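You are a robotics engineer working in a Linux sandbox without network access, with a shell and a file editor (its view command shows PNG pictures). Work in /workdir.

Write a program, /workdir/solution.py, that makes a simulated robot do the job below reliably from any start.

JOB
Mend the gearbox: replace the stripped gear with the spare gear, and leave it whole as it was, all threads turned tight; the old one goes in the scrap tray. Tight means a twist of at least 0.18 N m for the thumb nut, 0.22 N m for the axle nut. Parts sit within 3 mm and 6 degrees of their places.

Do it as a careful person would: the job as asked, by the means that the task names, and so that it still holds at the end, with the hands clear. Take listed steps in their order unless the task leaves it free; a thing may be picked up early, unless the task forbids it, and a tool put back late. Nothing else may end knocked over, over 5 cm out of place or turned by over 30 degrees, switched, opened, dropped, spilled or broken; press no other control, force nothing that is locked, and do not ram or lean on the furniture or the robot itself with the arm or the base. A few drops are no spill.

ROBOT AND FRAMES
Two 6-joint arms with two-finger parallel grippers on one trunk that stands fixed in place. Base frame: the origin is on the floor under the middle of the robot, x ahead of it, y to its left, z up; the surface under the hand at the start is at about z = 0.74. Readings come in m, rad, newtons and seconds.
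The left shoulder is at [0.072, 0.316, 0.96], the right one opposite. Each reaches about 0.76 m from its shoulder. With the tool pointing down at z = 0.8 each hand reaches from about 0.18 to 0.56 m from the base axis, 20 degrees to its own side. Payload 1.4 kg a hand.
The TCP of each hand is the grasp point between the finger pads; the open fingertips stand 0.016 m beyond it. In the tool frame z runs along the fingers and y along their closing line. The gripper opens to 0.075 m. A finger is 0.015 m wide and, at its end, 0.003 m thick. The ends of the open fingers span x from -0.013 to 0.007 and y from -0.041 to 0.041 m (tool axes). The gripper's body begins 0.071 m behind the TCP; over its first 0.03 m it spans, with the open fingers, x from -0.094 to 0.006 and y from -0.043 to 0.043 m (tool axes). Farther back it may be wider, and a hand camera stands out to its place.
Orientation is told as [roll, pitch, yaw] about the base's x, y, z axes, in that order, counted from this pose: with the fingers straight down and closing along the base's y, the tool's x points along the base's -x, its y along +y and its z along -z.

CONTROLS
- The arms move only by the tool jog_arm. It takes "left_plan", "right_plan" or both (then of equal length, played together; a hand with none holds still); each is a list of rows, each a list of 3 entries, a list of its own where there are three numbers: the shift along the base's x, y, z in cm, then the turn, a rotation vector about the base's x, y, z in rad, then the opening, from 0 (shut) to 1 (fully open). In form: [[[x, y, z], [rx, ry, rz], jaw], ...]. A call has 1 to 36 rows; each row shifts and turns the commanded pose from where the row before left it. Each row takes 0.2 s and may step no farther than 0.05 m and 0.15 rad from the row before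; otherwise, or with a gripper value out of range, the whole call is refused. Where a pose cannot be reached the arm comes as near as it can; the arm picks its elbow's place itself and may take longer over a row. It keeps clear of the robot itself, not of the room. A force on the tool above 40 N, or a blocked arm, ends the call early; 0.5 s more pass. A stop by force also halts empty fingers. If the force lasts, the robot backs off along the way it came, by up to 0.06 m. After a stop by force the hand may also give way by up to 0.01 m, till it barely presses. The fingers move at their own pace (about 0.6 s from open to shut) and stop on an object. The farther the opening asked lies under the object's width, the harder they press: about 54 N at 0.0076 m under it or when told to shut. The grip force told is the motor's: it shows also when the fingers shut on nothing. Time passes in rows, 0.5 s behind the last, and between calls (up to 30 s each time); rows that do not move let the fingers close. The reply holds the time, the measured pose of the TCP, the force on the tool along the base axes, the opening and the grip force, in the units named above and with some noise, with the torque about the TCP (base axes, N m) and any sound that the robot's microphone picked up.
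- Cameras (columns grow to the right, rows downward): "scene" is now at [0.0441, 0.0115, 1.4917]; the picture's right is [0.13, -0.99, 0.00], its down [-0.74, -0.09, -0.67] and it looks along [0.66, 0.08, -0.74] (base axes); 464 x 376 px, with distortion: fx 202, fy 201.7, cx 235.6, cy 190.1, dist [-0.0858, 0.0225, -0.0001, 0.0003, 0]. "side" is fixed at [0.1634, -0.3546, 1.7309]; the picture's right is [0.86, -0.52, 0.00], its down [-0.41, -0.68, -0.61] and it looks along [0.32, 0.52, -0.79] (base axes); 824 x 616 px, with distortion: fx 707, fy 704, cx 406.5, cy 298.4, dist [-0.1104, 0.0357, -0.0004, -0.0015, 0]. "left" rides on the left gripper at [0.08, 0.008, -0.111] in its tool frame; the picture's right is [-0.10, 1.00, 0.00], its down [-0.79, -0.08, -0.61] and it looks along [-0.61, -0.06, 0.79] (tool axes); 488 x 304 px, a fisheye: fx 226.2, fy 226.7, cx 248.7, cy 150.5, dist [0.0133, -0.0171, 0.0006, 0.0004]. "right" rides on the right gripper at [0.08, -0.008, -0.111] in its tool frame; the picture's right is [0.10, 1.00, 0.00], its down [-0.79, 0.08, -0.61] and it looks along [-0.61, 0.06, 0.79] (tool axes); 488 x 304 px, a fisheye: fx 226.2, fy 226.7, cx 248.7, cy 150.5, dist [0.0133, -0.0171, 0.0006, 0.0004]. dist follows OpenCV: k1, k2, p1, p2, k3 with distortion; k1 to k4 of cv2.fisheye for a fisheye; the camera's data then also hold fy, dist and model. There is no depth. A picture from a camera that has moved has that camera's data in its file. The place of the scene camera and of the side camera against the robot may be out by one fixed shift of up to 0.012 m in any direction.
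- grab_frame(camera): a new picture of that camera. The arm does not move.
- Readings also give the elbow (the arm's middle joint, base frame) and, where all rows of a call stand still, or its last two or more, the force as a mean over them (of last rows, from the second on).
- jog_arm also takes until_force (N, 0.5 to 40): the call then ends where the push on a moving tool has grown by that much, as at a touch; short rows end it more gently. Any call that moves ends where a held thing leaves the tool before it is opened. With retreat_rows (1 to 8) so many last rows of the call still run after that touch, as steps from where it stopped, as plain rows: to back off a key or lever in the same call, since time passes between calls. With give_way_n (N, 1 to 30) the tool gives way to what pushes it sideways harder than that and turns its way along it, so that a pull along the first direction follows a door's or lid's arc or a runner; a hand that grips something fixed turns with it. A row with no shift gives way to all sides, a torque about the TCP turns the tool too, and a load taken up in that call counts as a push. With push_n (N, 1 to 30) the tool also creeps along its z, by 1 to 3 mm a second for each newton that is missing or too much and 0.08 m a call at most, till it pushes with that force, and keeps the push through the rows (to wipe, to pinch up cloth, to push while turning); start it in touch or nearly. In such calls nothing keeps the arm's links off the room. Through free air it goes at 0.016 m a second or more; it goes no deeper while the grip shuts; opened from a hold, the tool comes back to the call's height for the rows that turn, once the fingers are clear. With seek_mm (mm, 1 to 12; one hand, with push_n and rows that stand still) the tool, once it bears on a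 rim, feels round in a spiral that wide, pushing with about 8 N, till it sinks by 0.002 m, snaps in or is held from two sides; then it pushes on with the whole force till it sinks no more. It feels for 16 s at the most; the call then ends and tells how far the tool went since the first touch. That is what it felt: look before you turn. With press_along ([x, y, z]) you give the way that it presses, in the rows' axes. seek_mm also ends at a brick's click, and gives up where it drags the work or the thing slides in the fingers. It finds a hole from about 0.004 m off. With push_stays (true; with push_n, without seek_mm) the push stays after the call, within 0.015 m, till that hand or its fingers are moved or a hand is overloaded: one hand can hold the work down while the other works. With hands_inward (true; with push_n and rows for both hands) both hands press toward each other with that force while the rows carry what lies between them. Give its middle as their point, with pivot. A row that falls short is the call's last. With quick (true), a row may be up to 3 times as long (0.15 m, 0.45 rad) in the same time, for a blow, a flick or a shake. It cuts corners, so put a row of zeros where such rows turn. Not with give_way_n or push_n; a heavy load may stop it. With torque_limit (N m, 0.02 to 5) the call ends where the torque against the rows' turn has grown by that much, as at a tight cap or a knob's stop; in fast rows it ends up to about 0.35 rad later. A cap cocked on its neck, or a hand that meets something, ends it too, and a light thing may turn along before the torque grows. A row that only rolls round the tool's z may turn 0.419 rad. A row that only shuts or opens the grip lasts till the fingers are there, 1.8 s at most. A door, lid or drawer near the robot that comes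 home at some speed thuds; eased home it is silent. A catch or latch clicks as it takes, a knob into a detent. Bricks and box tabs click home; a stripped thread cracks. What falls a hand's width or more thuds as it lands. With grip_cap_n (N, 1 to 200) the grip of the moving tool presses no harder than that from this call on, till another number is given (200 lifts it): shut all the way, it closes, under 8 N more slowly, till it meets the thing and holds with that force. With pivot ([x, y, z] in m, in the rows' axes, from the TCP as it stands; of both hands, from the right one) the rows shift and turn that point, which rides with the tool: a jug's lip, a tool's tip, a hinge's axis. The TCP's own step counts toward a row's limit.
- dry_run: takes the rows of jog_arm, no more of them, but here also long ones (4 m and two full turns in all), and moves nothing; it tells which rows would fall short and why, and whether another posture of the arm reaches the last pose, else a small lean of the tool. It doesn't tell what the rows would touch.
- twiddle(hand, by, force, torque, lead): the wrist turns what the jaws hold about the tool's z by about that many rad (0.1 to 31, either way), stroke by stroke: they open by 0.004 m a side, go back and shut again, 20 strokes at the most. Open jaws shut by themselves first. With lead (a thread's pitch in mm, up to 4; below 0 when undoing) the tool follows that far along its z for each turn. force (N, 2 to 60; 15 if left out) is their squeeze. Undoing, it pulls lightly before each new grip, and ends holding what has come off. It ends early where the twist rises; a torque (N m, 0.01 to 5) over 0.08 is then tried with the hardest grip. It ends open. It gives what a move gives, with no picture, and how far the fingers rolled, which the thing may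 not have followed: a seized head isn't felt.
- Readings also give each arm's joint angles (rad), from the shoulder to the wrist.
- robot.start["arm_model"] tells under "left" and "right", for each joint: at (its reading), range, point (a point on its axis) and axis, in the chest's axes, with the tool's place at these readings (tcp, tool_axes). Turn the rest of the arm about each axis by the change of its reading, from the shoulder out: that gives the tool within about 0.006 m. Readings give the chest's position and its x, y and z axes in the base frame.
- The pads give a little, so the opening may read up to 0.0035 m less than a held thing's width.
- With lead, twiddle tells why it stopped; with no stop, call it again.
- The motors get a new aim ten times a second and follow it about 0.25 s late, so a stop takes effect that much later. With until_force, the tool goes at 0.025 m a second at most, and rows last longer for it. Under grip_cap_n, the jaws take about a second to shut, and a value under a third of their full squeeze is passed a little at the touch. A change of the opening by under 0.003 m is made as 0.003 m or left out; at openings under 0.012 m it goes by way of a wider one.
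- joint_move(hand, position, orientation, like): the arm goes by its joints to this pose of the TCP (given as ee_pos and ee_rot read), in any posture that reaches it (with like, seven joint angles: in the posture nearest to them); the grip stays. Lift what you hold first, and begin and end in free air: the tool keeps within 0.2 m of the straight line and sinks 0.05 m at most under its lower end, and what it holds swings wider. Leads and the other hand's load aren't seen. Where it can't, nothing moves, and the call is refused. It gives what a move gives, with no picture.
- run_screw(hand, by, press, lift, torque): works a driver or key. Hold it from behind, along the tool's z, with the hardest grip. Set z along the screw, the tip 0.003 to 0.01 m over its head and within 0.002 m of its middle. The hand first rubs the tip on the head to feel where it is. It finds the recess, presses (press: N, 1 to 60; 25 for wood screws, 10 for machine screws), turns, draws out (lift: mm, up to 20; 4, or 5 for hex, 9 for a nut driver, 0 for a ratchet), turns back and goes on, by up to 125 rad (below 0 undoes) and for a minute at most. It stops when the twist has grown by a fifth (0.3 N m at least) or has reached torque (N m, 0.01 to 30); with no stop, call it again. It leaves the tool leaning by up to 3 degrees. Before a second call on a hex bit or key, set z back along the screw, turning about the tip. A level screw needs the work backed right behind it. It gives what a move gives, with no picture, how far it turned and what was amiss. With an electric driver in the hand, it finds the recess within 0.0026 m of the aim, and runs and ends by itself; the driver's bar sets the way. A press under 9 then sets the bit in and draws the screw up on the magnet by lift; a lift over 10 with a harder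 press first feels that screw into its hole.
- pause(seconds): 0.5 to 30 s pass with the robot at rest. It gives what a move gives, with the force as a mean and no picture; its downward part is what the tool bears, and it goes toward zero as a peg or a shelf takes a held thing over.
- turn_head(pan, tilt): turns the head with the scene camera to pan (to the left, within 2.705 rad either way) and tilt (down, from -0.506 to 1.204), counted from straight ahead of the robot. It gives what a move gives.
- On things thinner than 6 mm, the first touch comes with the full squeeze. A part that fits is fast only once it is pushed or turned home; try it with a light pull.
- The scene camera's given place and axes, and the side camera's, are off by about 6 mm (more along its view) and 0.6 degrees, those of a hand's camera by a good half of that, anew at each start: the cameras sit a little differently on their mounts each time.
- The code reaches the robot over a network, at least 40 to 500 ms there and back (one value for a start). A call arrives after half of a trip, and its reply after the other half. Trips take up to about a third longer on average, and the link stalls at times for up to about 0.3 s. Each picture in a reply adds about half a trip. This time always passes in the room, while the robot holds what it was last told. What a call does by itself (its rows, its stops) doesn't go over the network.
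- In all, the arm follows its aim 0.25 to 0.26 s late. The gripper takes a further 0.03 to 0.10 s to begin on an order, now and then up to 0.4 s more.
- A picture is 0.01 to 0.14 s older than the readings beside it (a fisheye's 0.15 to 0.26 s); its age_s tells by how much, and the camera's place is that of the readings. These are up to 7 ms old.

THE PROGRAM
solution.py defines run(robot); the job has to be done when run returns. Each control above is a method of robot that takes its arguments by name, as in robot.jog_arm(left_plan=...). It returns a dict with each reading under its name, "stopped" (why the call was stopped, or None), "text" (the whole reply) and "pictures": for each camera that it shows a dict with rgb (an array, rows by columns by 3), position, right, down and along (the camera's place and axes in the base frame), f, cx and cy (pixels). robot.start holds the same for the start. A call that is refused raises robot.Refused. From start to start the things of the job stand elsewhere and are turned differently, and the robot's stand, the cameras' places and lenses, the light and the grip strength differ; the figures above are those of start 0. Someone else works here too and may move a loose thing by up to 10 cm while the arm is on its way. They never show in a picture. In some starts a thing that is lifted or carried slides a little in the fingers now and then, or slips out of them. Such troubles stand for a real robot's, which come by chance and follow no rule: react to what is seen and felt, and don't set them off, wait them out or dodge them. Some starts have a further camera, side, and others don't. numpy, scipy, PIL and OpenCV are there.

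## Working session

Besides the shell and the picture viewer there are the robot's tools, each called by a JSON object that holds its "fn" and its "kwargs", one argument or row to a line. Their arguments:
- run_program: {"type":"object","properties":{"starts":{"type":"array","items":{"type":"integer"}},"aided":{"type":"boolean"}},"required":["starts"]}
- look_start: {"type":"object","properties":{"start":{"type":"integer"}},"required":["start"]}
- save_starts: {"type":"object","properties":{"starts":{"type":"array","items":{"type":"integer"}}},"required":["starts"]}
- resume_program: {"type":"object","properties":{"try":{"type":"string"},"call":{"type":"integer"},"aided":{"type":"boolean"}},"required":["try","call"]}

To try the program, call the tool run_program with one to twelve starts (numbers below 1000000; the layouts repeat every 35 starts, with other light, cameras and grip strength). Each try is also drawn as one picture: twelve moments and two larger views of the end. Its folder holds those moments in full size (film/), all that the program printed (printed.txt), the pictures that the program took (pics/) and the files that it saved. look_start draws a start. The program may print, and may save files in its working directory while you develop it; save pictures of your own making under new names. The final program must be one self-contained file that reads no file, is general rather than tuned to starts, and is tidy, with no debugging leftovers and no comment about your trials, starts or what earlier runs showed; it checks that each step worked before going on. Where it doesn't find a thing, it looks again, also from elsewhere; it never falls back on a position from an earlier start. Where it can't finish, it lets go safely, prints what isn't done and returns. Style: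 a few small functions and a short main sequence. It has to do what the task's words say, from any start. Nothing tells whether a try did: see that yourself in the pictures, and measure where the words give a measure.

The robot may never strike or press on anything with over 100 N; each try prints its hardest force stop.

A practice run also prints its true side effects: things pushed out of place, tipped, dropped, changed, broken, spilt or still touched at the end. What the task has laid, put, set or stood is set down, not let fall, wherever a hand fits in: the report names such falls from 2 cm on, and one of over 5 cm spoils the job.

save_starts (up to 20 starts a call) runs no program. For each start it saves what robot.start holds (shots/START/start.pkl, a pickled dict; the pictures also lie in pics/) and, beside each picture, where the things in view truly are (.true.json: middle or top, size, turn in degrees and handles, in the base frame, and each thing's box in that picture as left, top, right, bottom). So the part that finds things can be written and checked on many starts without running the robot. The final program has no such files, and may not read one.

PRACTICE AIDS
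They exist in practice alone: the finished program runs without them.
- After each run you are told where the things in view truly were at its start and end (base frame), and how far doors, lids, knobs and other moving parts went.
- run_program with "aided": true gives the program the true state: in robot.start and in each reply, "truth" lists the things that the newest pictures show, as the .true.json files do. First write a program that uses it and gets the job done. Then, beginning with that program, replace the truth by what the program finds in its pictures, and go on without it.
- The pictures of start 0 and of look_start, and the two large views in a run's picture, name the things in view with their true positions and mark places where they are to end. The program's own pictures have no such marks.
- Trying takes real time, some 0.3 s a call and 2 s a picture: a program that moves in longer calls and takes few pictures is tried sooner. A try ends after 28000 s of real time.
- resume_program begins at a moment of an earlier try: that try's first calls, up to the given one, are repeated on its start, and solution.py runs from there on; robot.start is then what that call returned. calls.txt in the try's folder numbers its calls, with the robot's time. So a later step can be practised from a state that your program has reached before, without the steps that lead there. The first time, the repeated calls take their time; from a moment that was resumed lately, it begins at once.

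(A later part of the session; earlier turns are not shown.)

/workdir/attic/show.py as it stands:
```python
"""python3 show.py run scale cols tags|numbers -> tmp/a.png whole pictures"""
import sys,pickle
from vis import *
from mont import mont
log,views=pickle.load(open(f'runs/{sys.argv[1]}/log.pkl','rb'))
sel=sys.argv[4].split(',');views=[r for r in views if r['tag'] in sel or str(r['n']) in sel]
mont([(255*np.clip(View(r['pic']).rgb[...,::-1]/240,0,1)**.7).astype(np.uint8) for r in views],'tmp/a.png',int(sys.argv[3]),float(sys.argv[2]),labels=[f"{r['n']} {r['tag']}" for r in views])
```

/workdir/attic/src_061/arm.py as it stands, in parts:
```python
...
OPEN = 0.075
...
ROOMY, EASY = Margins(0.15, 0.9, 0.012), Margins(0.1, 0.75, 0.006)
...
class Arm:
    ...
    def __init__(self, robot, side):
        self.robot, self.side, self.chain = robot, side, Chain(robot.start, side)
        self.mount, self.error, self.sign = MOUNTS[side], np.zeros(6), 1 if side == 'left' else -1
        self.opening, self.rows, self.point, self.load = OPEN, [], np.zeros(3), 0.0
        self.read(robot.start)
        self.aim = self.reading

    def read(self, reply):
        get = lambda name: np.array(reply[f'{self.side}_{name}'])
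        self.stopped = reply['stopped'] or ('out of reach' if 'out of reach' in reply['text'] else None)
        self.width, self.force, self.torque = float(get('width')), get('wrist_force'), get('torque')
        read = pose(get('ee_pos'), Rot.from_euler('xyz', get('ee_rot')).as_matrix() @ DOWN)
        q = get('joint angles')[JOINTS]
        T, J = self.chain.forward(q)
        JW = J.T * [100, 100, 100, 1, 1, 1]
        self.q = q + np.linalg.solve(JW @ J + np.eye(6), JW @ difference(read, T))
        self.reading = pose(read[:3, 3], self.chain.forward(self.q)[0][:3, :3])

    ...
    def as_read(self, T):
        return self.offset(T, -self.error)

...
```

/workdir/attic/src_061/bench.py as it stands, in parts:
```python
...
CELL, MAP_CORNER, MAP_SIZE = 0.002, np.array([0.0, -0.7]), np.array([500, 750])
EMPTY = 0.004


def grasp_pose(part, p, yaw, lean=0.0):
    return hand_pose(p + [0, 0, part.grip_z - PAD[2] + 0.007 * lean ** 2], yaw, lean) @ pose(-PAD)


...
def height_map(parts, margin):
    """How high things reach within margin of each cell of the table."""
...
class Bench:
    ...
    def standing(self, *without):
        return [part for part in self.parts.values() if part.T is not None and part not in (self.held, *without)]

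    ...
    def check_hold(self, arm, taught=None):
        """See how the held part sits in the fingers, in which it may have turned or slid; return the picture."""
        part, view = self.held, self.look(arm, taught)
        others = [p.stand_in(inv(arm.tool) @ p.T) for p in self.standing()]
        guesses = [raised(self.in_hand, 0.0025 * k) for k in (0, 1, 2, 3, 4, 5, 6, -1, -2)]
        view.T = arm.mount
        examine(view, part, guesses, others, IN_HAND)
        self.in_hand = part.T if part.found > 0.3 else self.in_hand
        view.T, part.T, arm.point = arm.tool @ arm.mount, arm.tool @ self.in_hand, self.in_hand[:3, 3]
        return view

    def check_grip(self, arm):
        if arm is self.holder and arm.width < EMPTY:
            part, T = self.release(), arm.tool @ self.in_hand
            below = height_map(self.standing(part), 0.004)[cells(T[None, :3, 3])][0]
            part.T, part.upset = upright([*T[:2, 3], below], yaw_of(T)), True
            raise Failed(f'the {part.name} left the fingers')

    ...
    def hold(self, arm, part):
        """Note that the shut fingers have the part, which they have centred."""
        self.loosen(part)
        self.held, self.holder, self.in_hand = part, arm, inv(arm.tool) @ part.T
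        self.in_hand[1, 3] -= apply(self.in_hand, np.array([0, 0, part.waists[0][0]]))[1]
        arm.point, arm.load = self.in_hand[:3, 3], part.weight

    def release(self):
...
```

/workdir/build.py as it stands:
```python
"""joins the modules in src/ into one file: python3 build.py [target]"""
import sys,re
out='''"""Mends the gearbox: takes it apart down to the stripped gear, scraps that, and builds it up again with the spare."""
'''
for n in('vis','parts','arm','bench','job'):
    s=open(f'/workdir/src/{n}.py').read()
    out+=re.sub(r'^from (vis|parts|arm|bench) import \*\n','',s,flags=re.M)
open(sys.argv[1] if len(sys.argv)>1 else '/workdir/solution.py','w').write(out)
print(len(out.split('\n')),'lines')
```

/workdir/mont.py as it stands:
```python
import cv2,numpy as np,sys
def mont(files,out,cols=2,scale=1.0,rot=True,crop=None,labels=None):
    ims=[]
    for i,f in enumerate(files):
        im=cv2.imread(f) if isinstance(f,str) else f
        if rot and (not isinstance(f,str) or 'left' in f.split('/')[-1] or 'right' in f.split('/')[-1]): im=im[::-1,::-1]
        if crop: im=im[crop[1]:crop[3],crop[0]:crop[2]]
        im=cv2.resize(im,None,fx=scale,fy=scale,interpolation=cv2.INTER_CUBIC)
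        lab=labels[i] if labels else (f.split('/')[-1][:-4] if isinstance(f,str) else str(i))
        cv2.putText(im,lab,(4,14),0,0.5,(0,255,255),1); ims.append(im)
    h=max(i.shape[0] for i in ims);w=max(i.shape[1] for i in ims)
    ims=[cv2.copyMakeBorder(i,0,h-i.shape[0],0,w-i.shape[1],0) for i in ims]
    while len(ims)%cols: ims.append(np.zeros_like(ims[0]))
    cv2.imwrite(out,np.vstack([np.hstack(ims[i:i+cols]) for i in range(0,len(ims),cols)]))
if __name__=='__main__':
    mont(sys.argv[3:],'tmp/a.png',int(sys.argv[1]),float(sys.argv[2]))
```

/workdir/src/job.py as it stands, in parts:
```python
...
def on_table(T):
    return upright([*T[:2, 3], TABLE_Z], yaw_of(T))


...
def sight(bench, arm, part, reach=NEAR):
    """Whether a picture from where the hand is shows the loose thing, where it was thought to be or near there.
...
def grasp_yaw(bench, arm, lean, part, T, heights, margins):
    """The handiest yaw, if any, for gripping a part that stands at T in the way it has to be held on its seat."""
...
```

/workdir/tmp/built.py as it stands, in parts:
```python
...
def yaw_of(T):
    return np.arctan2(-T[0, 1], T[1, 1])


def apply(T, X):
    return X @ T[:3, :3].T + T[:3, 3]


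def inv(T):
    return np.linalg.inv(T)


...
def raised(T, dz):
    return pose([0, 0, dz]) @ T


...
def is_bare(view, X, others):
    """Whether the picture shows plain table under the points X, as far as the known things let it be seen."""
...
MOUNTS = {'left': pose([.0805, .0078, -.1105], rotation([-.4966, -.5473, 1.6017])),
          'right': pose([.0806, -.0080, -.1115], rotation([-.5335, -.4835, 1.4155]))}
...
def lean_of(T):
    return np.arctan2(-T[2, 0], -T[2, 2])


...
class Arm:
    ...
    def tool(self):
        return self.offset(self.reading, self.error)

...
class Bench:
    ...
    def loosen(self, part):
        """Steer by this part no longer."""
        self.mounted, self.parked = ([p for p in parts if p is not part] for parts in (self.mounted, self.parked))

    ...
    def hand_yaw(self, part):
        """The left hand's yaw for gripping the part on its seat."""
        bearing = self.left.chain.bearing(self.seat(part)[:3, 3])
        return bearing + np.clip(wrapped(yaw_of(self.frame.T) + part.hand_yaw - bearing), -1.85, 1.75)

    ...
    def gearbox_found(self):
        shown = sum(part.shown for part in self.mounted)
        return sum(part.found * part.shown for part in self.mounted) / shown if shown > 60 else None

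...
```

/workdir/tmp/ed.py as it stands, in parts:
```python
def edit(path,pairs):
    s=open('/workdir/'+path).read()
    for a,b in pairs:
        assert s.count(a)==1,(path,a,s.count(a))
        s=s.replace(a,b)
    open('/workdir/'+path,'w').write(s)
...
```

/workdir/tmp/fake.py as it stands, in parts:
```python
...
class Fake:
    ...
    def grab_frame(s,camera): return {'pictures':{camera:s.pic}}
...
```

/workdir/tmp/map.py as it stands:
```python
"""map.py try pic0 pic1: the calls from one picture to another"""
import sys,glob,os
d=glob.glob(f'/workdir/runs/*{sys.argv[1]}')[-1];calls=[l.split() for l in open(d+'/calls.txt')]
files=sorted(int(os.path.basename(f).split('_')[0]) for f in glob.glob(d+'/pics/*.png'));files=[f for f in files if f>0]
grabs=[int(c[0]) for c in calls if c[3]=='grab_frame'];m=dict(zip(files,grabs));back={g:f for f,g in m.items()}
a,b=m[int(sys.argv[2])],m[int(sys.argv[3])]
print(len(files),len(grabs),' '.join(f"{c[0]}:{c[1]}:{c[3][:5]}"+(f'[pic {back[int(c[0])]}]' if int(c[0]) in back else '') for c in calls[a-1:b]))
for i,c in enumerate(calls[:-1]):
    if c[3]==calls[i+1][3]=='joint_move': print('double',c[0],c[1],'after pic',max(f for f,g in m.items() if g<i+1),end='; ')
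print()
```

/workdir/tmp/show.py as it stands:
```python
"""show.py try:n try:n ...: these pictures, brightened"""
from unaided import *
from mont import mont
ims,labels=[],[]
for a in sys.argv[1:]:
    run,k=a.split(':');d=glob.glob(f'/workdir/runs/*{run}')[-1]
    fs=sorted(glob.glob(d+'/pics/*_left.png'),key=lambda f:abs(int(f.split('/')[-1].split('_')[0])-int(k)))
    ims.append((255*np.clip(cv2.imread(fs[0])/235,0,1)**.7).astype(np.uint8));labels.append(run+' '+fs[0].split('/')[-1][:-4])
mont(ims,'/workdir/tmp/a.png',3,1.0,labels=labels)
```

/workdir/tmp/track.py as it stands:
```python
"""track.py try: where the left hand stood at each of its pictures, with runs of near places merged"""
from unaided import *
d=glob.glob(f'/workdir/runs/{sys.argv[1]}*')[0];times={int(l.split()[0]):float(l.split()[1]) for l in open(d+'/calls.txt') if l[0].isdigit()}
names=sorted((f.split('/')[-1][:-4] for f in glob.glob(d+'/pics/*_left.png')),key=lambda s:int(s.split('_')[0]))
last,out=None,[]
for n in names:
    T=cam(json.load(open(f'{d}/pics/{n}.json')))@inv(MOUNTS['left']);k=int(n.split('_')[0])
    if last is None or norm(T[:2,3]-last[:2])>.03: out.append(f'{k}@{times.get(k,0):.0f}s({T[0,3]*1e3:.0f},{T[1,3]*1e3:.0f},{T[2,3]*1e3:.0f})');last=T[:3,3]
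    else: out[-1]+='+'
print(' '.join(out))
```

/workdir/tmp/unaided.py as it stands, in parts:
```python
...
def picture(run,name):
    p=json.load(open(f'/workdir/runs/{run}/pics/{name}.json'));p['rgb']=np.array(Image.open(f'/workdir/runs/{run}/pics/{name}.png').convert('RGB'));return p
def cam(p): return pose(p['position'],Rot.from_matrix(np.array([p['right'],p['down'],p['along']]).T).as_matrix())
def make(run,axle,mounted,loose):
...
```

View /workdir/runs/061_start247/film.png

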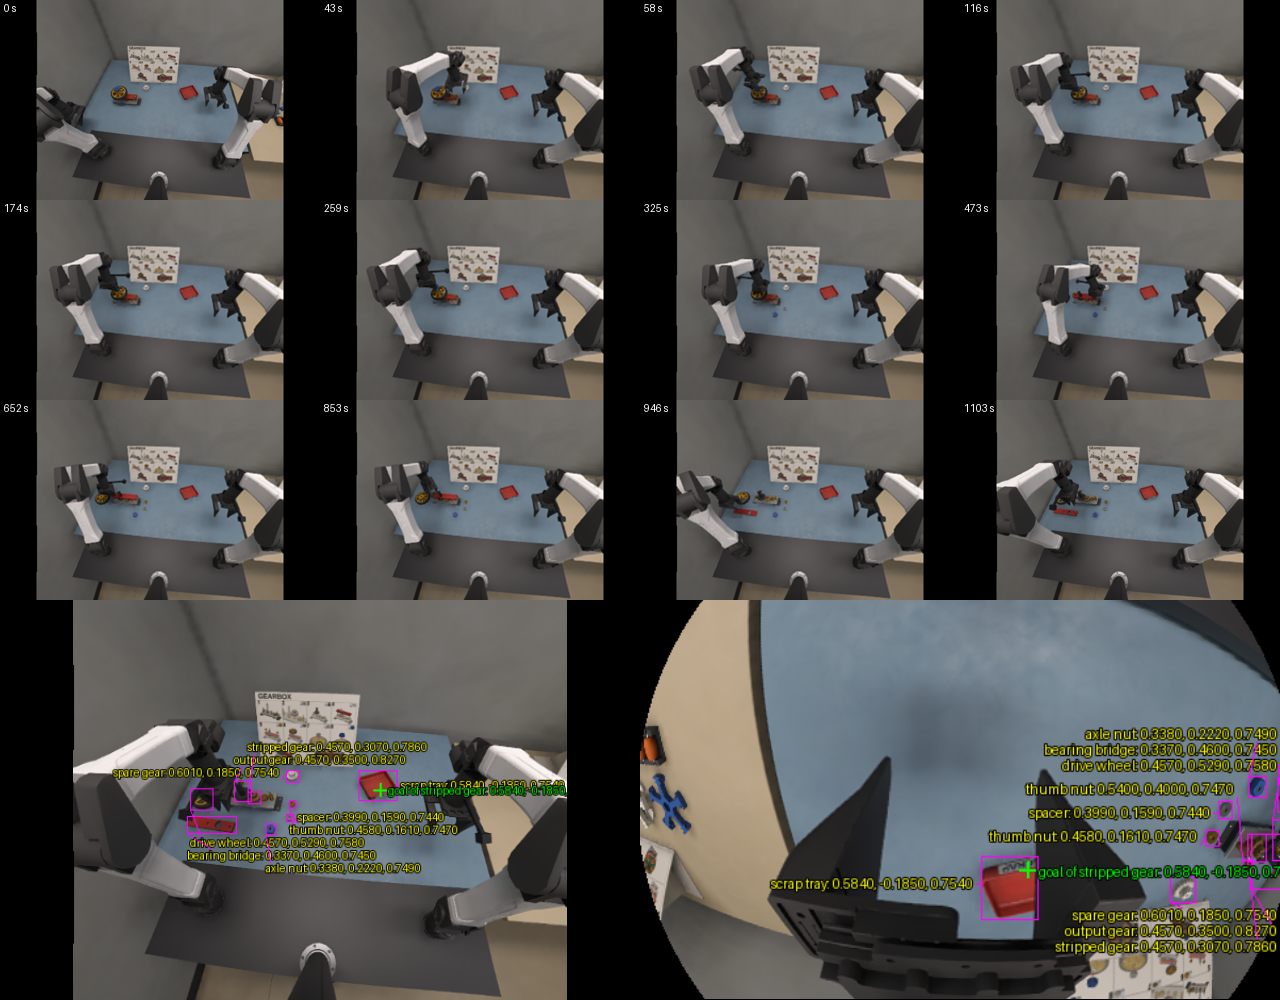

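```bash
cd /workdir; cat > tmp/probe.py <<'EOF'
"""practice only: prints what the resumed call returned and takes a picture"""
def show(r):
    print(' | '.join(l for l in r['text'].split('\n') if not l.startswith(('right_','chest','head','right joints','left_joint','left_elbow'))))
def run(robot):
    show(robot.start)
    robot.grab_frame(camera='left')
    show(robot.pause(seconds=1))
    robot.grab_frame(camera='left')
EOF
cp tmp/probe.py solution.py
```

```text
(no output)
```

{"fn": "resume_program", "kwargs": {
  "try": "061_start247",
  "call": 379,
  "aided": true
}}

```text
start 247: the program ran to its end; ended at 963 s after 3 calls; force stops 0; side effects: none; picture: runs/062_start247/film.png
truly, at the start (base frame, m): spare gear middle [0.601, 0.185, 0.754], turned -179.0 degrees; output gear middle [0.457, 0.35, 0.827], turned -90.0 degrees; drive wheel middle [0.457, 0.35, 0.854], turned -90.0 degrees; bearing bridge middle [0.457, 0.317, 0.809], turned -90.0 degrees; spacer middle [0.457, 0.35, 0.877], turned -90.0 degrees; thumb nut middle [0.457, 0.237, 0.821], turned -90.0 degrees; axle nut middle [0.457, 0.35, 0.891], turned -90.0 degrees; stripped gear middle [0.457, 0.307, 0.786], turned -90.0 degrees; scrap tray top [0.584, -0.185, 0.744], turned -65.0 degrees; scrap tray middle [0.584, -0.185, 0.754], turned -65.0 degrees
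truly, at the end (base frame, m): spare gear middle [0.601, 0.185, 0.754], turned -179.0 degrees; output gear middle [0.457, 0.35, 0.827], turned -89.0 degrees; drive wheel middle [0.457, 0.529, 0.758], turned 85.0 degrees; bearing bridge middle [0.337, 0.46, 0.745], turned 87.0 degrees; spacer middle [0.399, 0.159, 0.744], turned 158.0 degrees; thumb nut middle [0.54, 0.4, 0.747], turned -35.0 degrees; thumb nut middle [0.458, 0.161, 0.747], turned -142.0 degrees; axle nut middle [0.338, 0.222, 0.749], turned 145.0 degrees; stripped gear middle [0.457, 0.307, 0.786], turned -90.0 degrees; scrap tray top [0.584, -0.185, 0.744], turned -65.0 degrees; scrap tray middle [0.584, -0.185, 0.754], turned -65.0 degrees; leaflet middle [0.768, 0.134, 0.873], turned -87.0 degrees
time_s: 961.4 | left_ee_pos: [0.4574, 0.3452, 0.8914] | left_ee_rot: [0.063, 0.018, 1.574] | left_wrist_force: [1.0, -0.3, 0.9] | left_torque: [-0.14, 0.22, 0.0] | left_width: 0.0076 | left_gripper_force: 50.0 | left joints allow a turn about the tool's z of: [3.491, -0.698] | stopped in row 14 (left hand): the held thing left the tool; the commanded pose is now the measured one
time_s: 963.1 | left_ee_pos: [0.4575, 0.3452, 0.8912] | left_ee_rot: [0.063, 0.018, 1.574] | left_wrist_force: [0.6, 0.3, -1.0] | left_mean force: [0.7, 0.32, -0.16] | left_torque: [-0.08, 0.05, -0.02] | left_width: 0.0076 | left_gripper_force: 50.0
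```

{"fn": "resume_program", "kwargs": {
  "try": "061_start247",
  "call": 384,
  "aided": true
}}

```text
start 247: the program ran to its end; ended at 975 s after 3 calls; force stops 0; side effects: drive frame is still touched; picture: runs/063_start247/film.png
truly, at the start (base frame, m): spare gear middle [0.601, 0.185, 0.754], turned -179.0 degrees; output gear middle [0.457, 0.35, 0.827], turned -90.0 degrees; drive wheel middle [0.457, 0.35, 0.854], turned -90.0 degrees; bearing bridge middle [0.457, 0.317, 0.809], turned -90.0 degrees; spacer middle [0.457, 0.35, 0.877], turned -90.0 degrees; thumb nut middle [0.457, 0.237, 0.821], turned -90.0 degrees; axle nut middle [0.457, 0.35, 0.891], turned -90.0 degrees; stripped gear middle [0.457, 0.307, 0.786], turned -90.0 degrees; scrap tray top [0.584, -0.185, 0.744], turned -65.0 degrees; scrap tray middle [0.584, -0.185, 0.754], turned -65.0 degrees
truly, at the end (base frame, m): spare gear middle [0.601, 0.185, 0.754], turned -179.0 degrees; output gear middle [0.457, 0.35, 0.827], turned -89.0 degrees; drive wheel middle [0.457, 0.529, 0.758], turned 85.0 degrees; bearing bridge middle [0.337, 0.46, 0.745], turned 87.0 degrees; spacer middle [0.399, 0.159, 0.744], turned 158.0 degrees; thumb nut middle [0.54, 0.4, 0.747], turned -35.0 degrees; thumb nut middle [0.458, 0.161, 0.747], turned -142.0 degrees; axle nut middle [0.338, 0.222, 0.749], turned 145.0 degrees; stripped gear middle [0.457, 0.307, 0.786], turned -90.0 degrees; scrap tray top [0.584, -0.185, 0.744], turned -65.0 degrees; scrap tray middle [0.584, -0.185, 0.754], turned -65.0 degrees; leaflet middle [0.768, 0.134, 0.873], turned -87.0 degrees
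time_s: 973.4 | left_ee_pos: [0.4577, 0.3452, 0.8949] | left_ee_rot: [0.129, 0.018, 1.569] | left_wrist_force: [-9.5, -6.1, -31.9] | left_mean force: [-9.38, -5.72, -32.83] | left_torque: [-0.2, -1.0, -0.01] | left_width: 0.0083 | left_gripper_force: 50.0 | left joints allow a turn about the tool's z of: [0.349, -0.698]
time_s: 975.0 | left_ee_pos: [0.4577, 0.3452, 0.8949] | left_ee_rot: [0.131, 0.018, 1.569] | left_wrist_force: [-9.5, -5.4, -33.0] | left_mean force: [-9.39, -5.3, -32.95] | left_torque: [-0.25, -0.92, 0.01] | left_width: 0.0083 | left_gripper_force: 50.4
```

```bash
cd /workdir; python3 build.py
```

```text
1945 lines
```

```bash
cd /workdir/tmp; python3 track.py 061_start241; ls ../runs/061_start241/pics | sort -n | tail -32 | grep png | tr '\n' ' '
```

```text
0@0s(166,534,886) 10@20s(280,200,967) 16@29s(410,258,986) 19@35s(416,300,934) 23@46s(416,404,936) 27@55s(416,298,941) 31@65s(417,188,936) 41@97s(457,356,925)+++++++++ 127@330s(461,147,801) 136@352s(460,352,916) 156@386s(290,243,802)+++ 190@495s(452,354,902) 200@538s(459,523,820) 210@581s(458,245,856)++++++++++ 269@725s(518,162,799) 278@746s(457,399,858)++++++++++++++++++++++++++++ 422@1080s(419,306,939) 426@1087s(456,395,864) 436@1108s(544,400,800) 447@1127s(460,315,846) 456@1139s(341,463,791) 466@1158s(460,348,854) 474@1171s(342,297,821) 483@1187s(454,308,829) 494@1203s(280,161,809)++ 517@1248s(543,3,816)+++ 536@1292s(406,312,940) 540@1303s(358,188,805)++ 555@1329s(452,310,860)++ 570@1355s(336,297,845) 579@1376s(434,340,951)+ 589@1403s(361,301,824) 595@1423s(358,201,825) 601@1435s(377,104,826) 610@1454s(276,146,824) 619@1483s(296,51,825) 625@1515s(395,8,826) 631@1530s(319,-53,828) 639@0s(270,322,822) 647@0s(540,321,819) 654@0s(538,241,820) 664@0s(303,-138,821) 671@0s(536,458,828)
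565_left.png 570_left.png 579_left.png 581_left.png 589_left.png 595_left.png 601_left.png 610_left.png 619_left.png 625_left.png 631_left.png 639_left.png 647_left.png 654_left.png 664_left.png 671_left.png 
```

View /workdir/runs/061_start241/film.png

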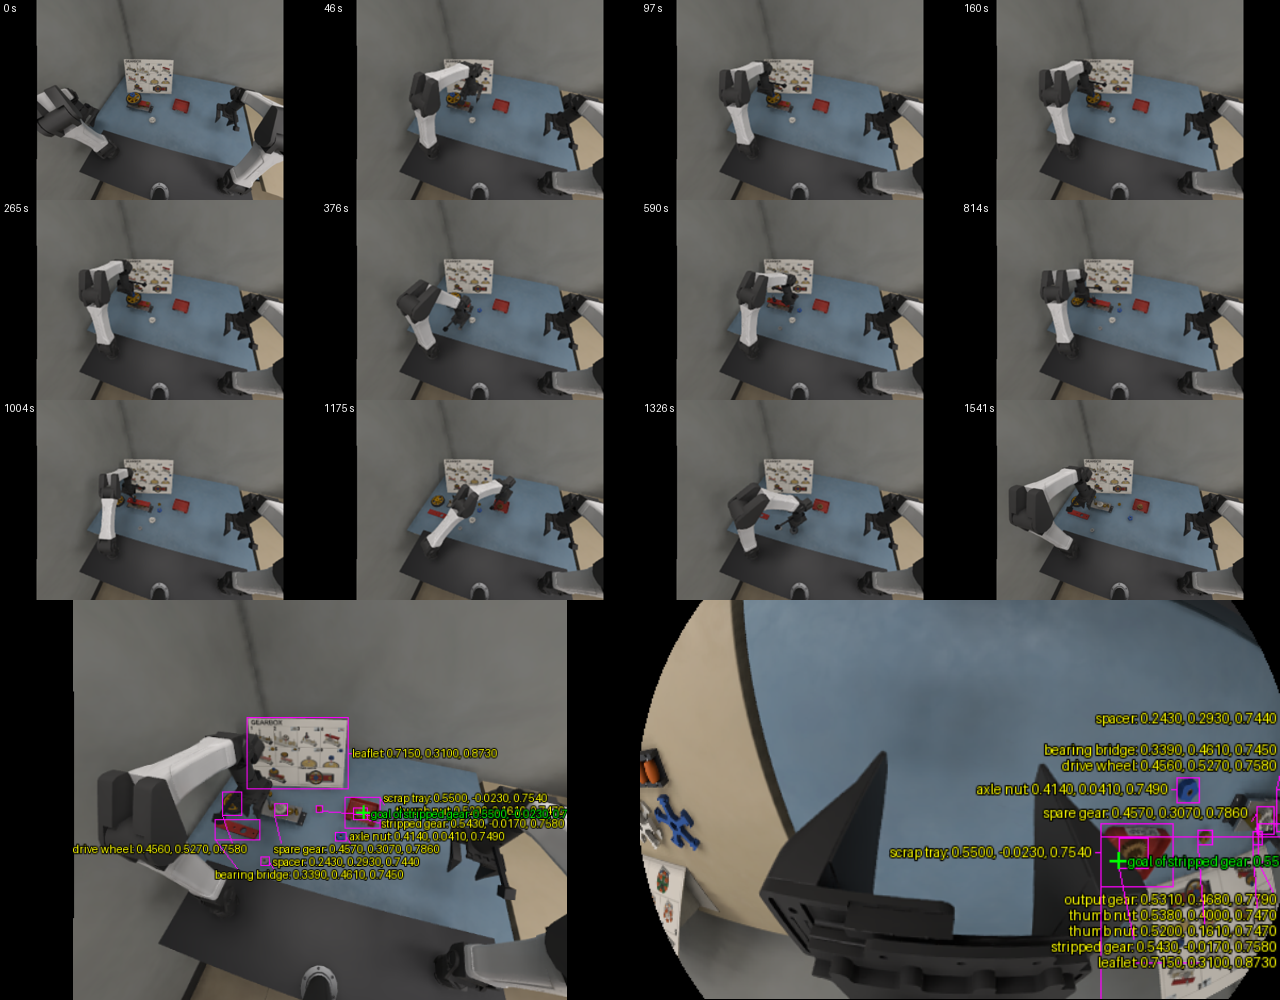

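```bash
cd /workdir/tmp; python3 map.py 061_start241 565 610; python3 show.py 061_start241:474 061_start241:570 061_start241:579 061_start241:581 061_start241:589 061_start241:595 061_start241:601 061_start241:610 061_start241:671
```

```text
107 107 512:1237.9:grab_[pic 565] 513:1241.5:jog_a 514:1245.2:jog_a 515:1246.9:jog_a 516:1247.7:joint 517:1247.9:grab_[pic 570] 518:1253.8:jog_a 519:1255.1:jog_a 520:1257.2:jog_a 521:1259.1:jog_a 522:1264.6:jog_a 523:1266.5:jog_a 524:1267.3:joint 525:1267.5:grab_[pic 579] 526:1272.0:jog_a 527:1272.2:grab_[pic 581] 528:1276.0:jog_a 529:1278.7:jog_a 530:1279.6:joint 531:1281.4:jog_a 532:1284.7:jog_a 533:1286.4:jog_a 534:1287.2:joint 535:1287.4:grab_[pic 589] 536:1292.4:jog_a 537:1294.9:jog_a 538:1300.8:jog_a 539:1302.2:jog_a 540:1303.1:joint 541:1303.3:grab_[pic 595] 542:1307.9:jog_a 543:1310.4:jog_a 544:1313.2:jog_a 545:1314.7:jog_a 546:1315.5:joint 547:1315.7:grab_[pic 601] 548:1320.4:jog_a 549:1322.8:jog_a 550:1323.3:dry_r 551:1323.5:dry_r 552:1326.2:jog_a 553:1327.6:jog_a 554:1328.5:joint 555:1328.6:grab_[pic 610]
double 117 316.8 after pic 136; double 475 1171.8 after pic 522; double 618 1477.7 after pic 671; double 619 1482.9 after pic 671; double 620 1488.6 after pic 671; double 621 1493.6 after pic 671; double 622 1498.5 after pic 671; double 623 1503.8 after pic 671; double 624 1509.2 after pic 671; double 630 1529.6 after pic 671; 
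```

View /workdir/tmp/a.png

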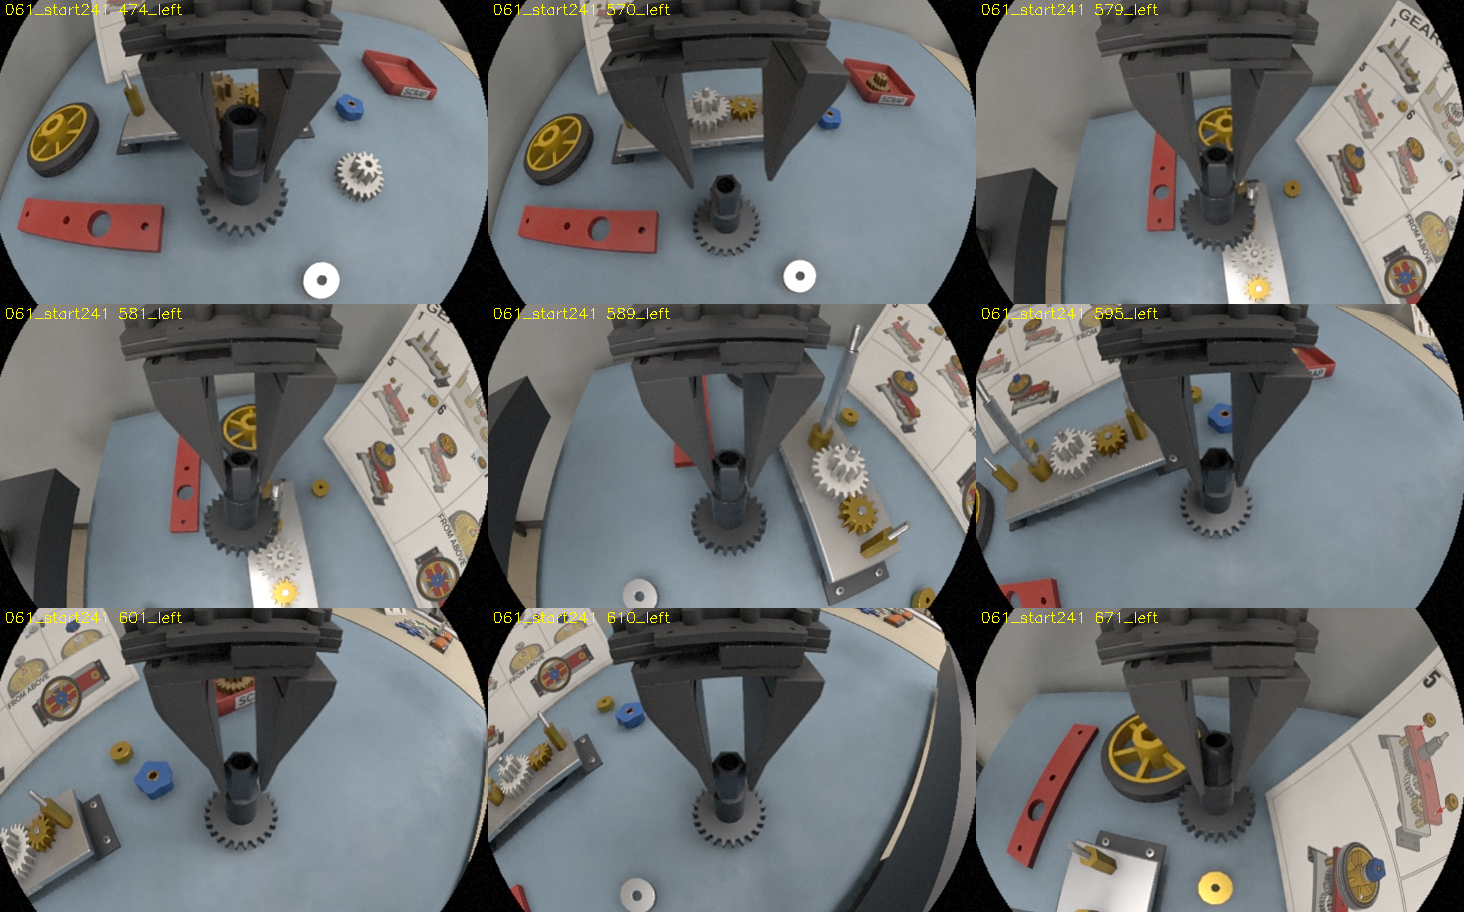

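```bash
cd /workdir/tmp; python3 track.py 061_start245 | cut -c1-3500
```

```text
0@0s(188,522,881) 10@22s(279,201,968) 16@31s(409,261,987) 20@43s(472,294,936) 24@50s(470,403,936) 28@59s(466,300,938) 32@70s(468,188,938) 42@104s(506,352,923)+++++++++ 135@374s(395,246,792) 145@397s(504,351,917) 155@429s(419,202,795) 165@468s(504,351,900) 174@506s(480,521,822) 182@536s(509,239,858)++++++++++ 247@728s(478,164,802) 257@750s(504,397,857)+++++++++++++++++++++++++++++ 417@1103s(473,308,938) 421@1112s(497,388,894)+ 431@1139s(488,351,956) 435@1145s(536,269,957) 439@1154s(387,199,960) 443@1163s(324,250,961) 447@1169s(357,399,955) 451@1182s(537,429,956) 455@1191s(338,430,961) 467@1216s(473,470,835)+ 504@1305s(449,162,812)+ 540@1388s(451,538,821)+ 550@1411s(494,351,960) 554@1415s(535,268,956) 558@1423s(387,200,959) 562@1432s(324,250,961) 566@1437s(357,400,954) 570@1443s(537,428,957) 574@1452s(337,430,960) 585@1466s(507,320,845) 595@1489s(379,403,794) 603@1511s(475,309,936) 607@1520s(486,351,958) 611@1525s(536,271,958) 615@1532s(388,199,961) 619@1548s(323,251,962) 623@1554s(357,401,955) 627@1562s(537,430,958) 631@1572s(338,429,961) 643@1600s(475,471,833)+ 675@1677s(515,422,830)+ 722@1763s(507,350,858) 730@1781s(361,559,825) 739@1794s(488,489,814)+ 749@1818s(494,350,958) 753@1826s(537,269,957) 757@1833s(388,200,960) 761@1842s(324,251,961) 765@1849s(356,400,954) 769@1856s(535,429,957) 773@1865s(337,429,960) 785@1894s(474,470,834)+ 836@2005s(515,423,825)+ 885@2119s(487,352,959) 889@2126s(534,271,955) 893@2135s(387,199,959) 897@2145s(324,251,960) 901@2155s(357,401,955) 905@2161s(534,430,957) 909@2169s(338,430,960) 920@2189s(507,308,829) 928@2205s(399,84,811) 962@2281s(465,311,936) 966@2291s(596,217,805)++ 979@2320s(354,160,808)+ 996@2353s(502,307,854)++ 1013@2384s(356,559,845) 1023@2405s(507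,353,952)+++++++++++++++++++ 1138@2628s(373,401,791) 1149@2649s(507,317,923)++ 1167@2690s(466,312,940) 1171@2706s(487,351,958) 1175@2714s(537,270,958) 1179@2718s(386,199,960) 1183@2727s(326,250,961) 1187@2734s(357,398,953) 1191@2745s(537,429,957) 1195@2756s(337,430,960) 1207@2782s(464,-163,818) 1212@2791s(503,-132,827) 1218@2802s(474,475,832)+ 1255@2893s(506,327,901)+ 1300@2973s(488,350,958) 1304@2979s(534,270,956) 1308@2984s(387,199,960) 1312@2995s(323,250,960) 1316@3000s(357,398,955) 1320@3009s(537,429,957) 1324@3013s(336,430,960) 1336@3045s(468,311,938) 1340@3061s(485,350,957) 1344@3072s(536,271,957) 1348@3079s(387,200,959) 1352@3094s(325,250,961) 1356@3104s(357,397,953) 1360@3111s(535,429,957) 1364@3119s(337,430,961) 1376@3149s(475,473,833)+ 1402@3206s(485,-158,826) 1435@3286s(483,337,896)+ 1443@3300s(458,548,810)+ 1468@3342s(488,352,959) 1472@3348s(535,270,956) 1476@3353s(387,200,960) 1480@3366s(324,252,961) 1484@3371s(356,398,953) 1488@3379s(536,428,957) 1492@3398s(337,430,961) 1504@3422s(469,311,938) 1508@3432s(487,350,958) 1512@3441s(534,270,955) 1516@3453s(387,200,959) 1520@3463s(325,249,962) 1524@3473s(357,398,953) 1528@3480s(532,428,958) 1532@3487s(337,430,961) 1544@3518s(465,-164,825) 1549@3530s(502,-132,826) 1555@3542s(470,473,830)+ 1580@3586s(484,335,895)+ 1587@3595s(461,551,813)+ 1608@3649s(468,312,938) 1612@3658s(452,479,816)+ 1623@3677s(490,349,959) 1627@3686s(535,268,956) 1631@3692s(387,200,960) 1635@3699s(325,251,961) 1639@3708s(356,399,955) 1643@3717s(535,429,956) 1647@3723s(337,429,960) 1659@3752s(484,-158,824) 1671@3784s(475,473,833)+ 1719@3892s(502,326,900)++ 1751@3943s(533,270,956) 1755@3948s(386,199,960) 1759@3961s(326,251,962) 1763@3969s(358,397,953) 1767@3982s(536,429,957) 1771@3988s(337,430,960) 1783@4022s(468,310,938) 1
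```

View /workdir/runs/061_start245/film.png

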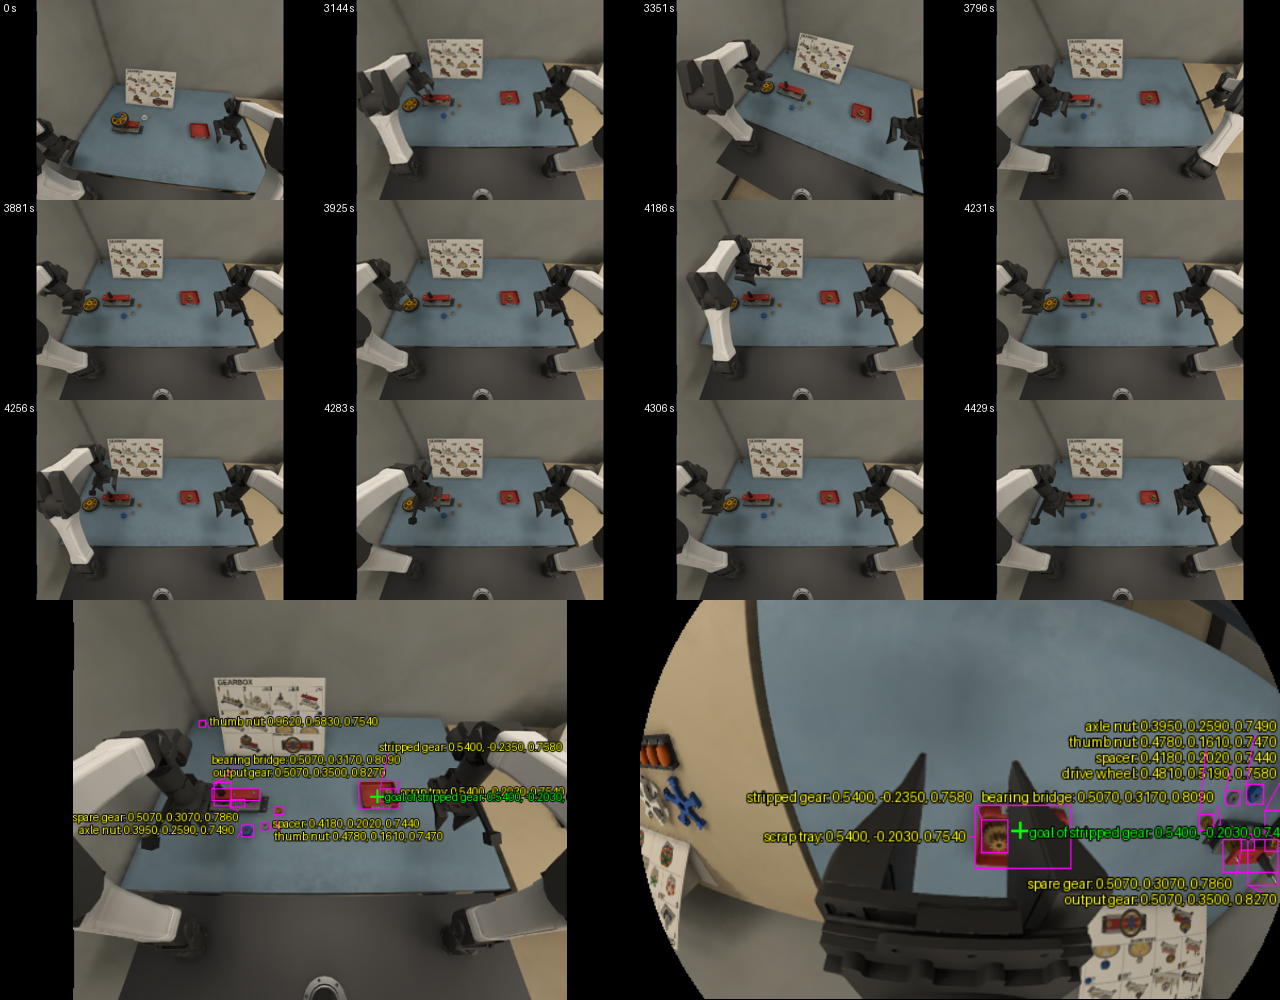

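```bash
cd /workdir/tmp; python3 map.py 061_start245 400 431 | cut -c1-900; python3 show.py 061_start245:405 061_start245:410 061_start245:417 061_start245:421 061_start245:431 061_start245:467 061_start245:1587 061_start245:1612 061_start245:1900;  python3 track.py 061_start245 | cut -c3500-
```

```text
1787@4029s(487,351,958) 1791@4047s(537,270,957) 1795@4053s(385,200,960) 1799@4060s(324,250,960) 1803@4073s(357,399,954) 1807@4081s(536,428,957) 1811@4088s(336,429,959) 1823@4118s(486,475,839)+ 1833@4134s(485,-158,827) 1857@4194s(462,551,814)+ 1866@4213s(502,329,898)++ 1916@4308s(535,270,957) 1920@4313s(387,199,961) 1924@4326s(323,249,961) 1928@4334s(357,399,954) 1932@4347s(537,429,957) 1936@4352s(338,429,961) 1948@4392s(468,310,938) 1952@4404s(488,350,957) 1956@4413s(535,270,956) 1960@4419s(387,199,960) 1964@0s(323,252,959) 1968@0s(357,398,954) 1972@0s(536,429,958) 1976@0s(337,429,959) 1988@0s(484,474,838)+ 1998@0s(484,-158,826) 2015@0s(531,-187,821)Traceback (most recent call last):
  File "/workdir/tmp/map.py", line 6, in <module>
    a,b=m[int(sys.argv[2])],m[int(sys.argv[3])]
        ~^^^^^^^^^^^^^^^^^^
KeyError: 400
```

View /workdir/tmp/a.png

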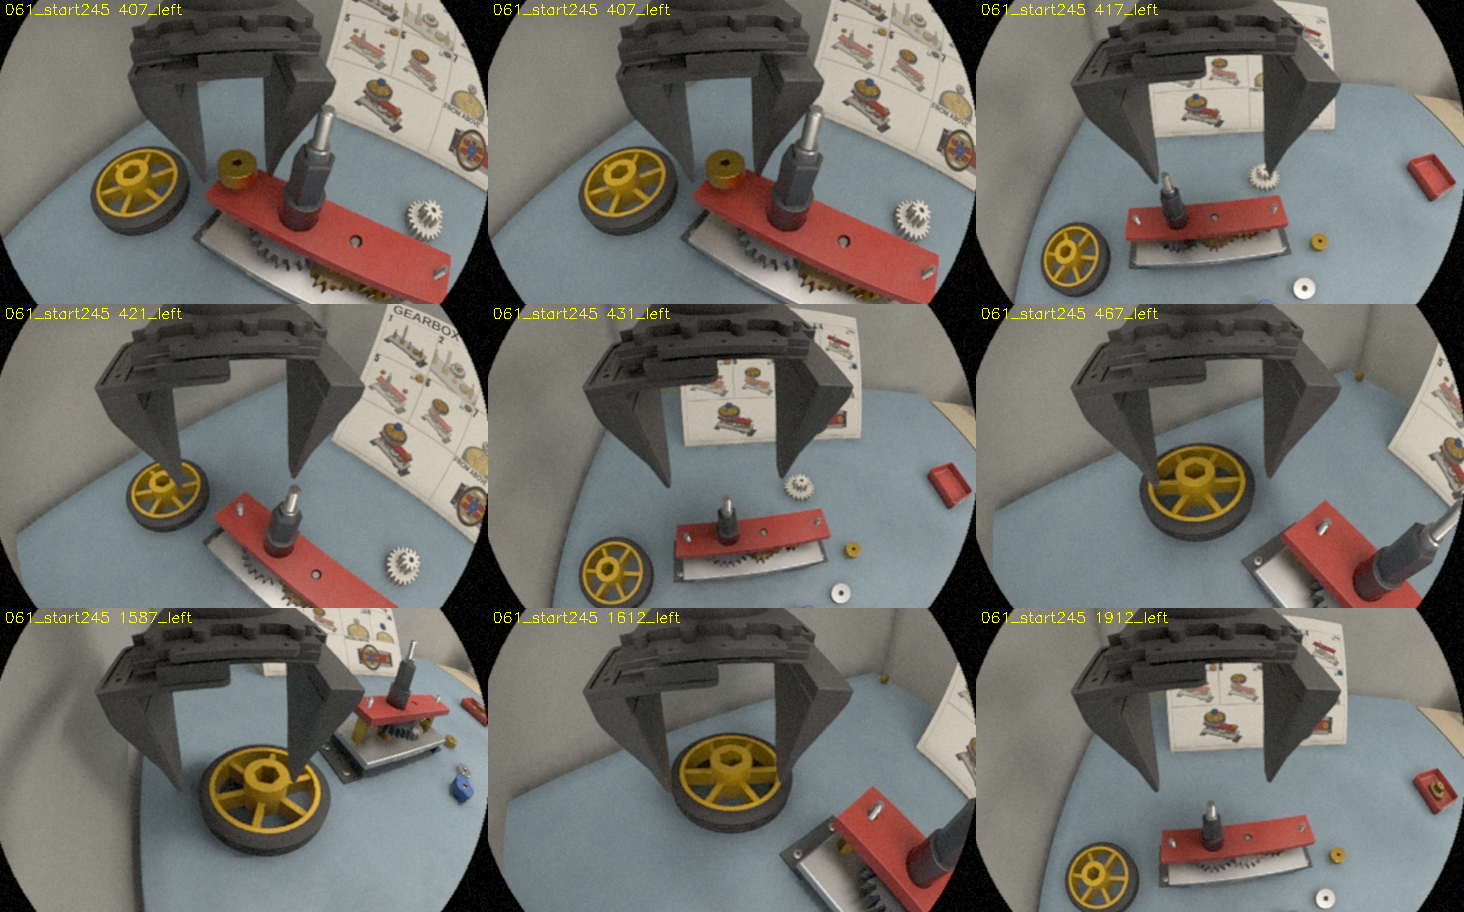

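```bash
cd /workdir/tmp; cat fake.py | head -50; cat ed.py; cat > t241.py <<'EOF'
from unaided import *
import time
run='061_start241'
b=make(run,(.457,.35),['spare gear'],{'wheel':(.456,.527,0),'bridge':(.339,.461,88),'spacer':(.243,.293,0),'far thumb nut':(.538,.4,0),'near thumb nut':(.52,.161,0),'axle nut':(.414,.041,0),'output gear':(.342,.297,0)})
g=b.parts['output gear'];a=b.left
np.set_printoptions(precision=4,suppress=True,linewidth=150)
print('lean',g.lean,'hand yaw',b.hand_yaw(g))
for n in ('570','579','581','589','595'):
    p=picture(run,n+'_left');T=cam(p)@inv(MOUNTS['left']);print(n,T[:3,3],np.degrees([yaw_of(T),lean_of(T)]),'z axis',T[:3,2])
b.loosen(g);p=picture(run,'570_left');b.robot.pic=p;a.reading=cam(p)@inv(MOUNTS['left']);a.width=g.opening
print(sight(b,a,g),g.T[:3,3],np.degrees(yaw_of(g.T)),g.found,'err',a.error,'tool',a.tool[:3,3],b.gearbox_found())
EOF
python3 t241.py
```

```text
"""a bench rebuilt from a recorded view"""
import sys,pickle,glob;sys.path.insert(0,'/workdir/src');sys.path.insert(0,'/workdir')
from job import *
np.set_printoptions(precision=1,suppress=True,linewidth=220)
START=pickle.load(open('/workdir/shots/0/start.pkl','rb'))
class Fake:
    start=START
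    def grab_frame(s,camera): return {'pictures':{camera:s.pic}}
def load(run):
    log,views=pickle.load(open(glob.glob(f'/workdir/runs/{run}*/log.pkl')[0],'rb'))
    return {e[0]:e for e in map(pickle.loads,log)},views
def bench_at(log,r,parked=True):
    rob=Fake();rob.pic=dict(r['pic'],rgb=cv2.imdecode(r['pic']['rgb'],1)[...,::-1]);b=Bench(rob)
    last=[log[k][3] for k in sorted(log) if k<r['n'] and 'left_ee_pos' in log[k][3]][-1]
    for a in(b.left,b.right): a.read(last)
    arm=getattr(b,r['side']);arm.mount=r['mount'];arm.correct(r['tool'])
    for k,T in r['poses'].items(): b.parts[k].T=T
    b.mounted=[b.parts[k] for k in r['mounted']]
    if r['held']:
        b.held,b.holder=b.parts[r['held']],arm;b.in_hand=inv(arm.tool)@b.held.T
    if parked: b.parked=[p for p in b.standing() if p not in b.mounted and p.name not in('tray','spare gear','stripped gear') and abs(p.T[2,3]-.74)<.001]
    return b,arm
def edit(path,pairs):
    s=open('/workdir/'+path).read()
    for a,b in pairs:
        assert s.count(a)==1,(path,a,s.count(a))
        s=s.replace(a,b)
    open('/workdir/'+path,'w').write(s)
def between(path,start,end,new):
    """replace from the line beginning with start up to (not including) the one beginning with end"""
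    s=open('/workdir/'+path).read();i=s.index('\n'+start)+1;j=s.index('\n'+end,i)+1 if end else len(s)
    open('/workdir/'+path,'w').write(s[:i]+new+s[j:])
calibrated 0.8654056628987996
lean 0.0 hand yaw 1.5707963267948961
570 [0.3358 0.2975 0.8453] [ 2.4196 -2.8772] z axis [-0.0509  0.0156 -0.9986]
579 [0.4342 0.3396 0.9507] [92.7948 -1.6212] z axis [-0.1402 -0.0352 -0.9895]
581 [0.4371 0.3412 0.9371] [93.119  -1.3414] z axis [-0.1584 -0.0321 -0.9868]
589 [0.3613 0.3005 0.8239] [89.0526  0.7119] z axis [-0.0665  0.0135 -0.9977]
595 [0.3579 0.2012 0.8254] [-15.284   -3.8848] z axis [-0.0598  0.0383 -0.9975]
True [0.3382 0.2995 0.74  ] 29.433357276884358 0.6709578391847695 err [-0.0054  0.0008  0.0018 -0.0237 -0.0447 -0.0599] tool [0.3386 0.2969 0.8449] 0.7476063410077792
```

```bash
cd /workdir/tmp; cat > e1.py <<'EOF'
from ed import *
edit('src/arm.py',[
("""        self.opening, self.rows, self.point, self.load = OPEN, [], np.zeros(3), 0.0
""","""        self.opening, self.rows, self.point, self.load, self.dropped = OPEN, [], np.zeros(3), 0.0, False
"""),
("""        self.width, self.force, self.torque = float""","""        self.dropped |= 'left the tool' in reply['text']
        self.width, self.force, self.torque = float"""),
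])
edit('src/bench.py',[
("""EMPTY = 0.004
""","""EMPTY, FINGERTIPS = 0.004, 0.016
"""),
("""        guesses = [raised(self.in_hand, 0.0025 * k) for k in (0, 1, 2, 3, 4, 5, 6, -1, -2)]
""","""        between_fingers = max(0.005, FINGERTIPS - apply(self.in_hand, part.points)[:, 2].min())
        guesses = [raised(self.in_hand, slide) for slide in (*np.arange(0, between_fingers, 0.0025), -0.0025, -0.005)]
"""),
("""        if arm is self.holder and arm.width < EMPTY:
""","""        if arm is self.holder and (arm.dropped or arm.width < EMPTY):
"""),
("""        arm.point, arm.load = self.in_hand[:3, 3], part.weight
""","""        arm.point, arm.load, arm.dropped = self.in_hand[:3, 3], part.weight, False
"""),
])
EOF
python3 e1.py; cat >> t241.py <<'EOF'
goal=grasp_pose(g,g.T[:3,3],grasp_yaw(b,a,0,g,g.T,height_map(b.standing(g),.006),EASY));a.reading=a.as_read(goal);b.hold(a,g);print(b.in_hand[:3,3])
for n in ('579','581','589','595','601','610'):
    p=picture(run,n+'_left');b.robot.pic=p;a.reading=cam(p)@inv(MOUNTS['left']);a.width=.019;t=time.time()
    v=b.check_hold(a);print(n,b.in_hand[:3,3],b.in_hand[:3,2],np.degrees(yaw_of(inv(b.in_hand))),round(g.found,2),g.shown,b.gearbox_found(),time.time()-t, is_bare(v,apply(on_table(g.T),g.hull),b.standing()+[g]))
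EOF
python3 t241.py | tail -7
```

```text
[-0.     0.     0.044]
579 [-0.0002  0.0007  0.084 ] [ 0.0017 -0.0069 -1.    ] -26.477192602642866 0.54 180.82924871762572 0.7056398646997498 1.6863934993743896 True
581 [0.001  0.0011 0.084 ] [ 0.0012 -0.0106 -0.9999] -26.559919224578127 0.54 186.19558256894442 0.7246688657129688 0.6663856506347656 True
589 [0.0003 0.0008 0.084 ] [ 0.0053 -0.0038 -1.    ] -25.81012388390803 0.54 201.27247184668198 0.7987837868905575 0.5604615211486816 True
595 [0.0003 0.0008 0.084 ] [ 0.0053 -0.0038 -1.    ] -25.81012388390803 0.18 214.9604342469109 0.7041847699173731 0.5593724250793457 True
601 [-0.0062 -0.0001  0.079 ] [ 0.0037 -0.0066 -1.    ] -23.496110928365862 0.64 179.48238295501397 0.7661037961487938 0.5126993656158447 True
610 [-0.0085 -0.0003  0.079 ] [ 0.0334  0.0006 -0.9994] -23.00772040678228 0.66 176.46048299682246 0.6894402865714434 0.5509119033813477 True
```

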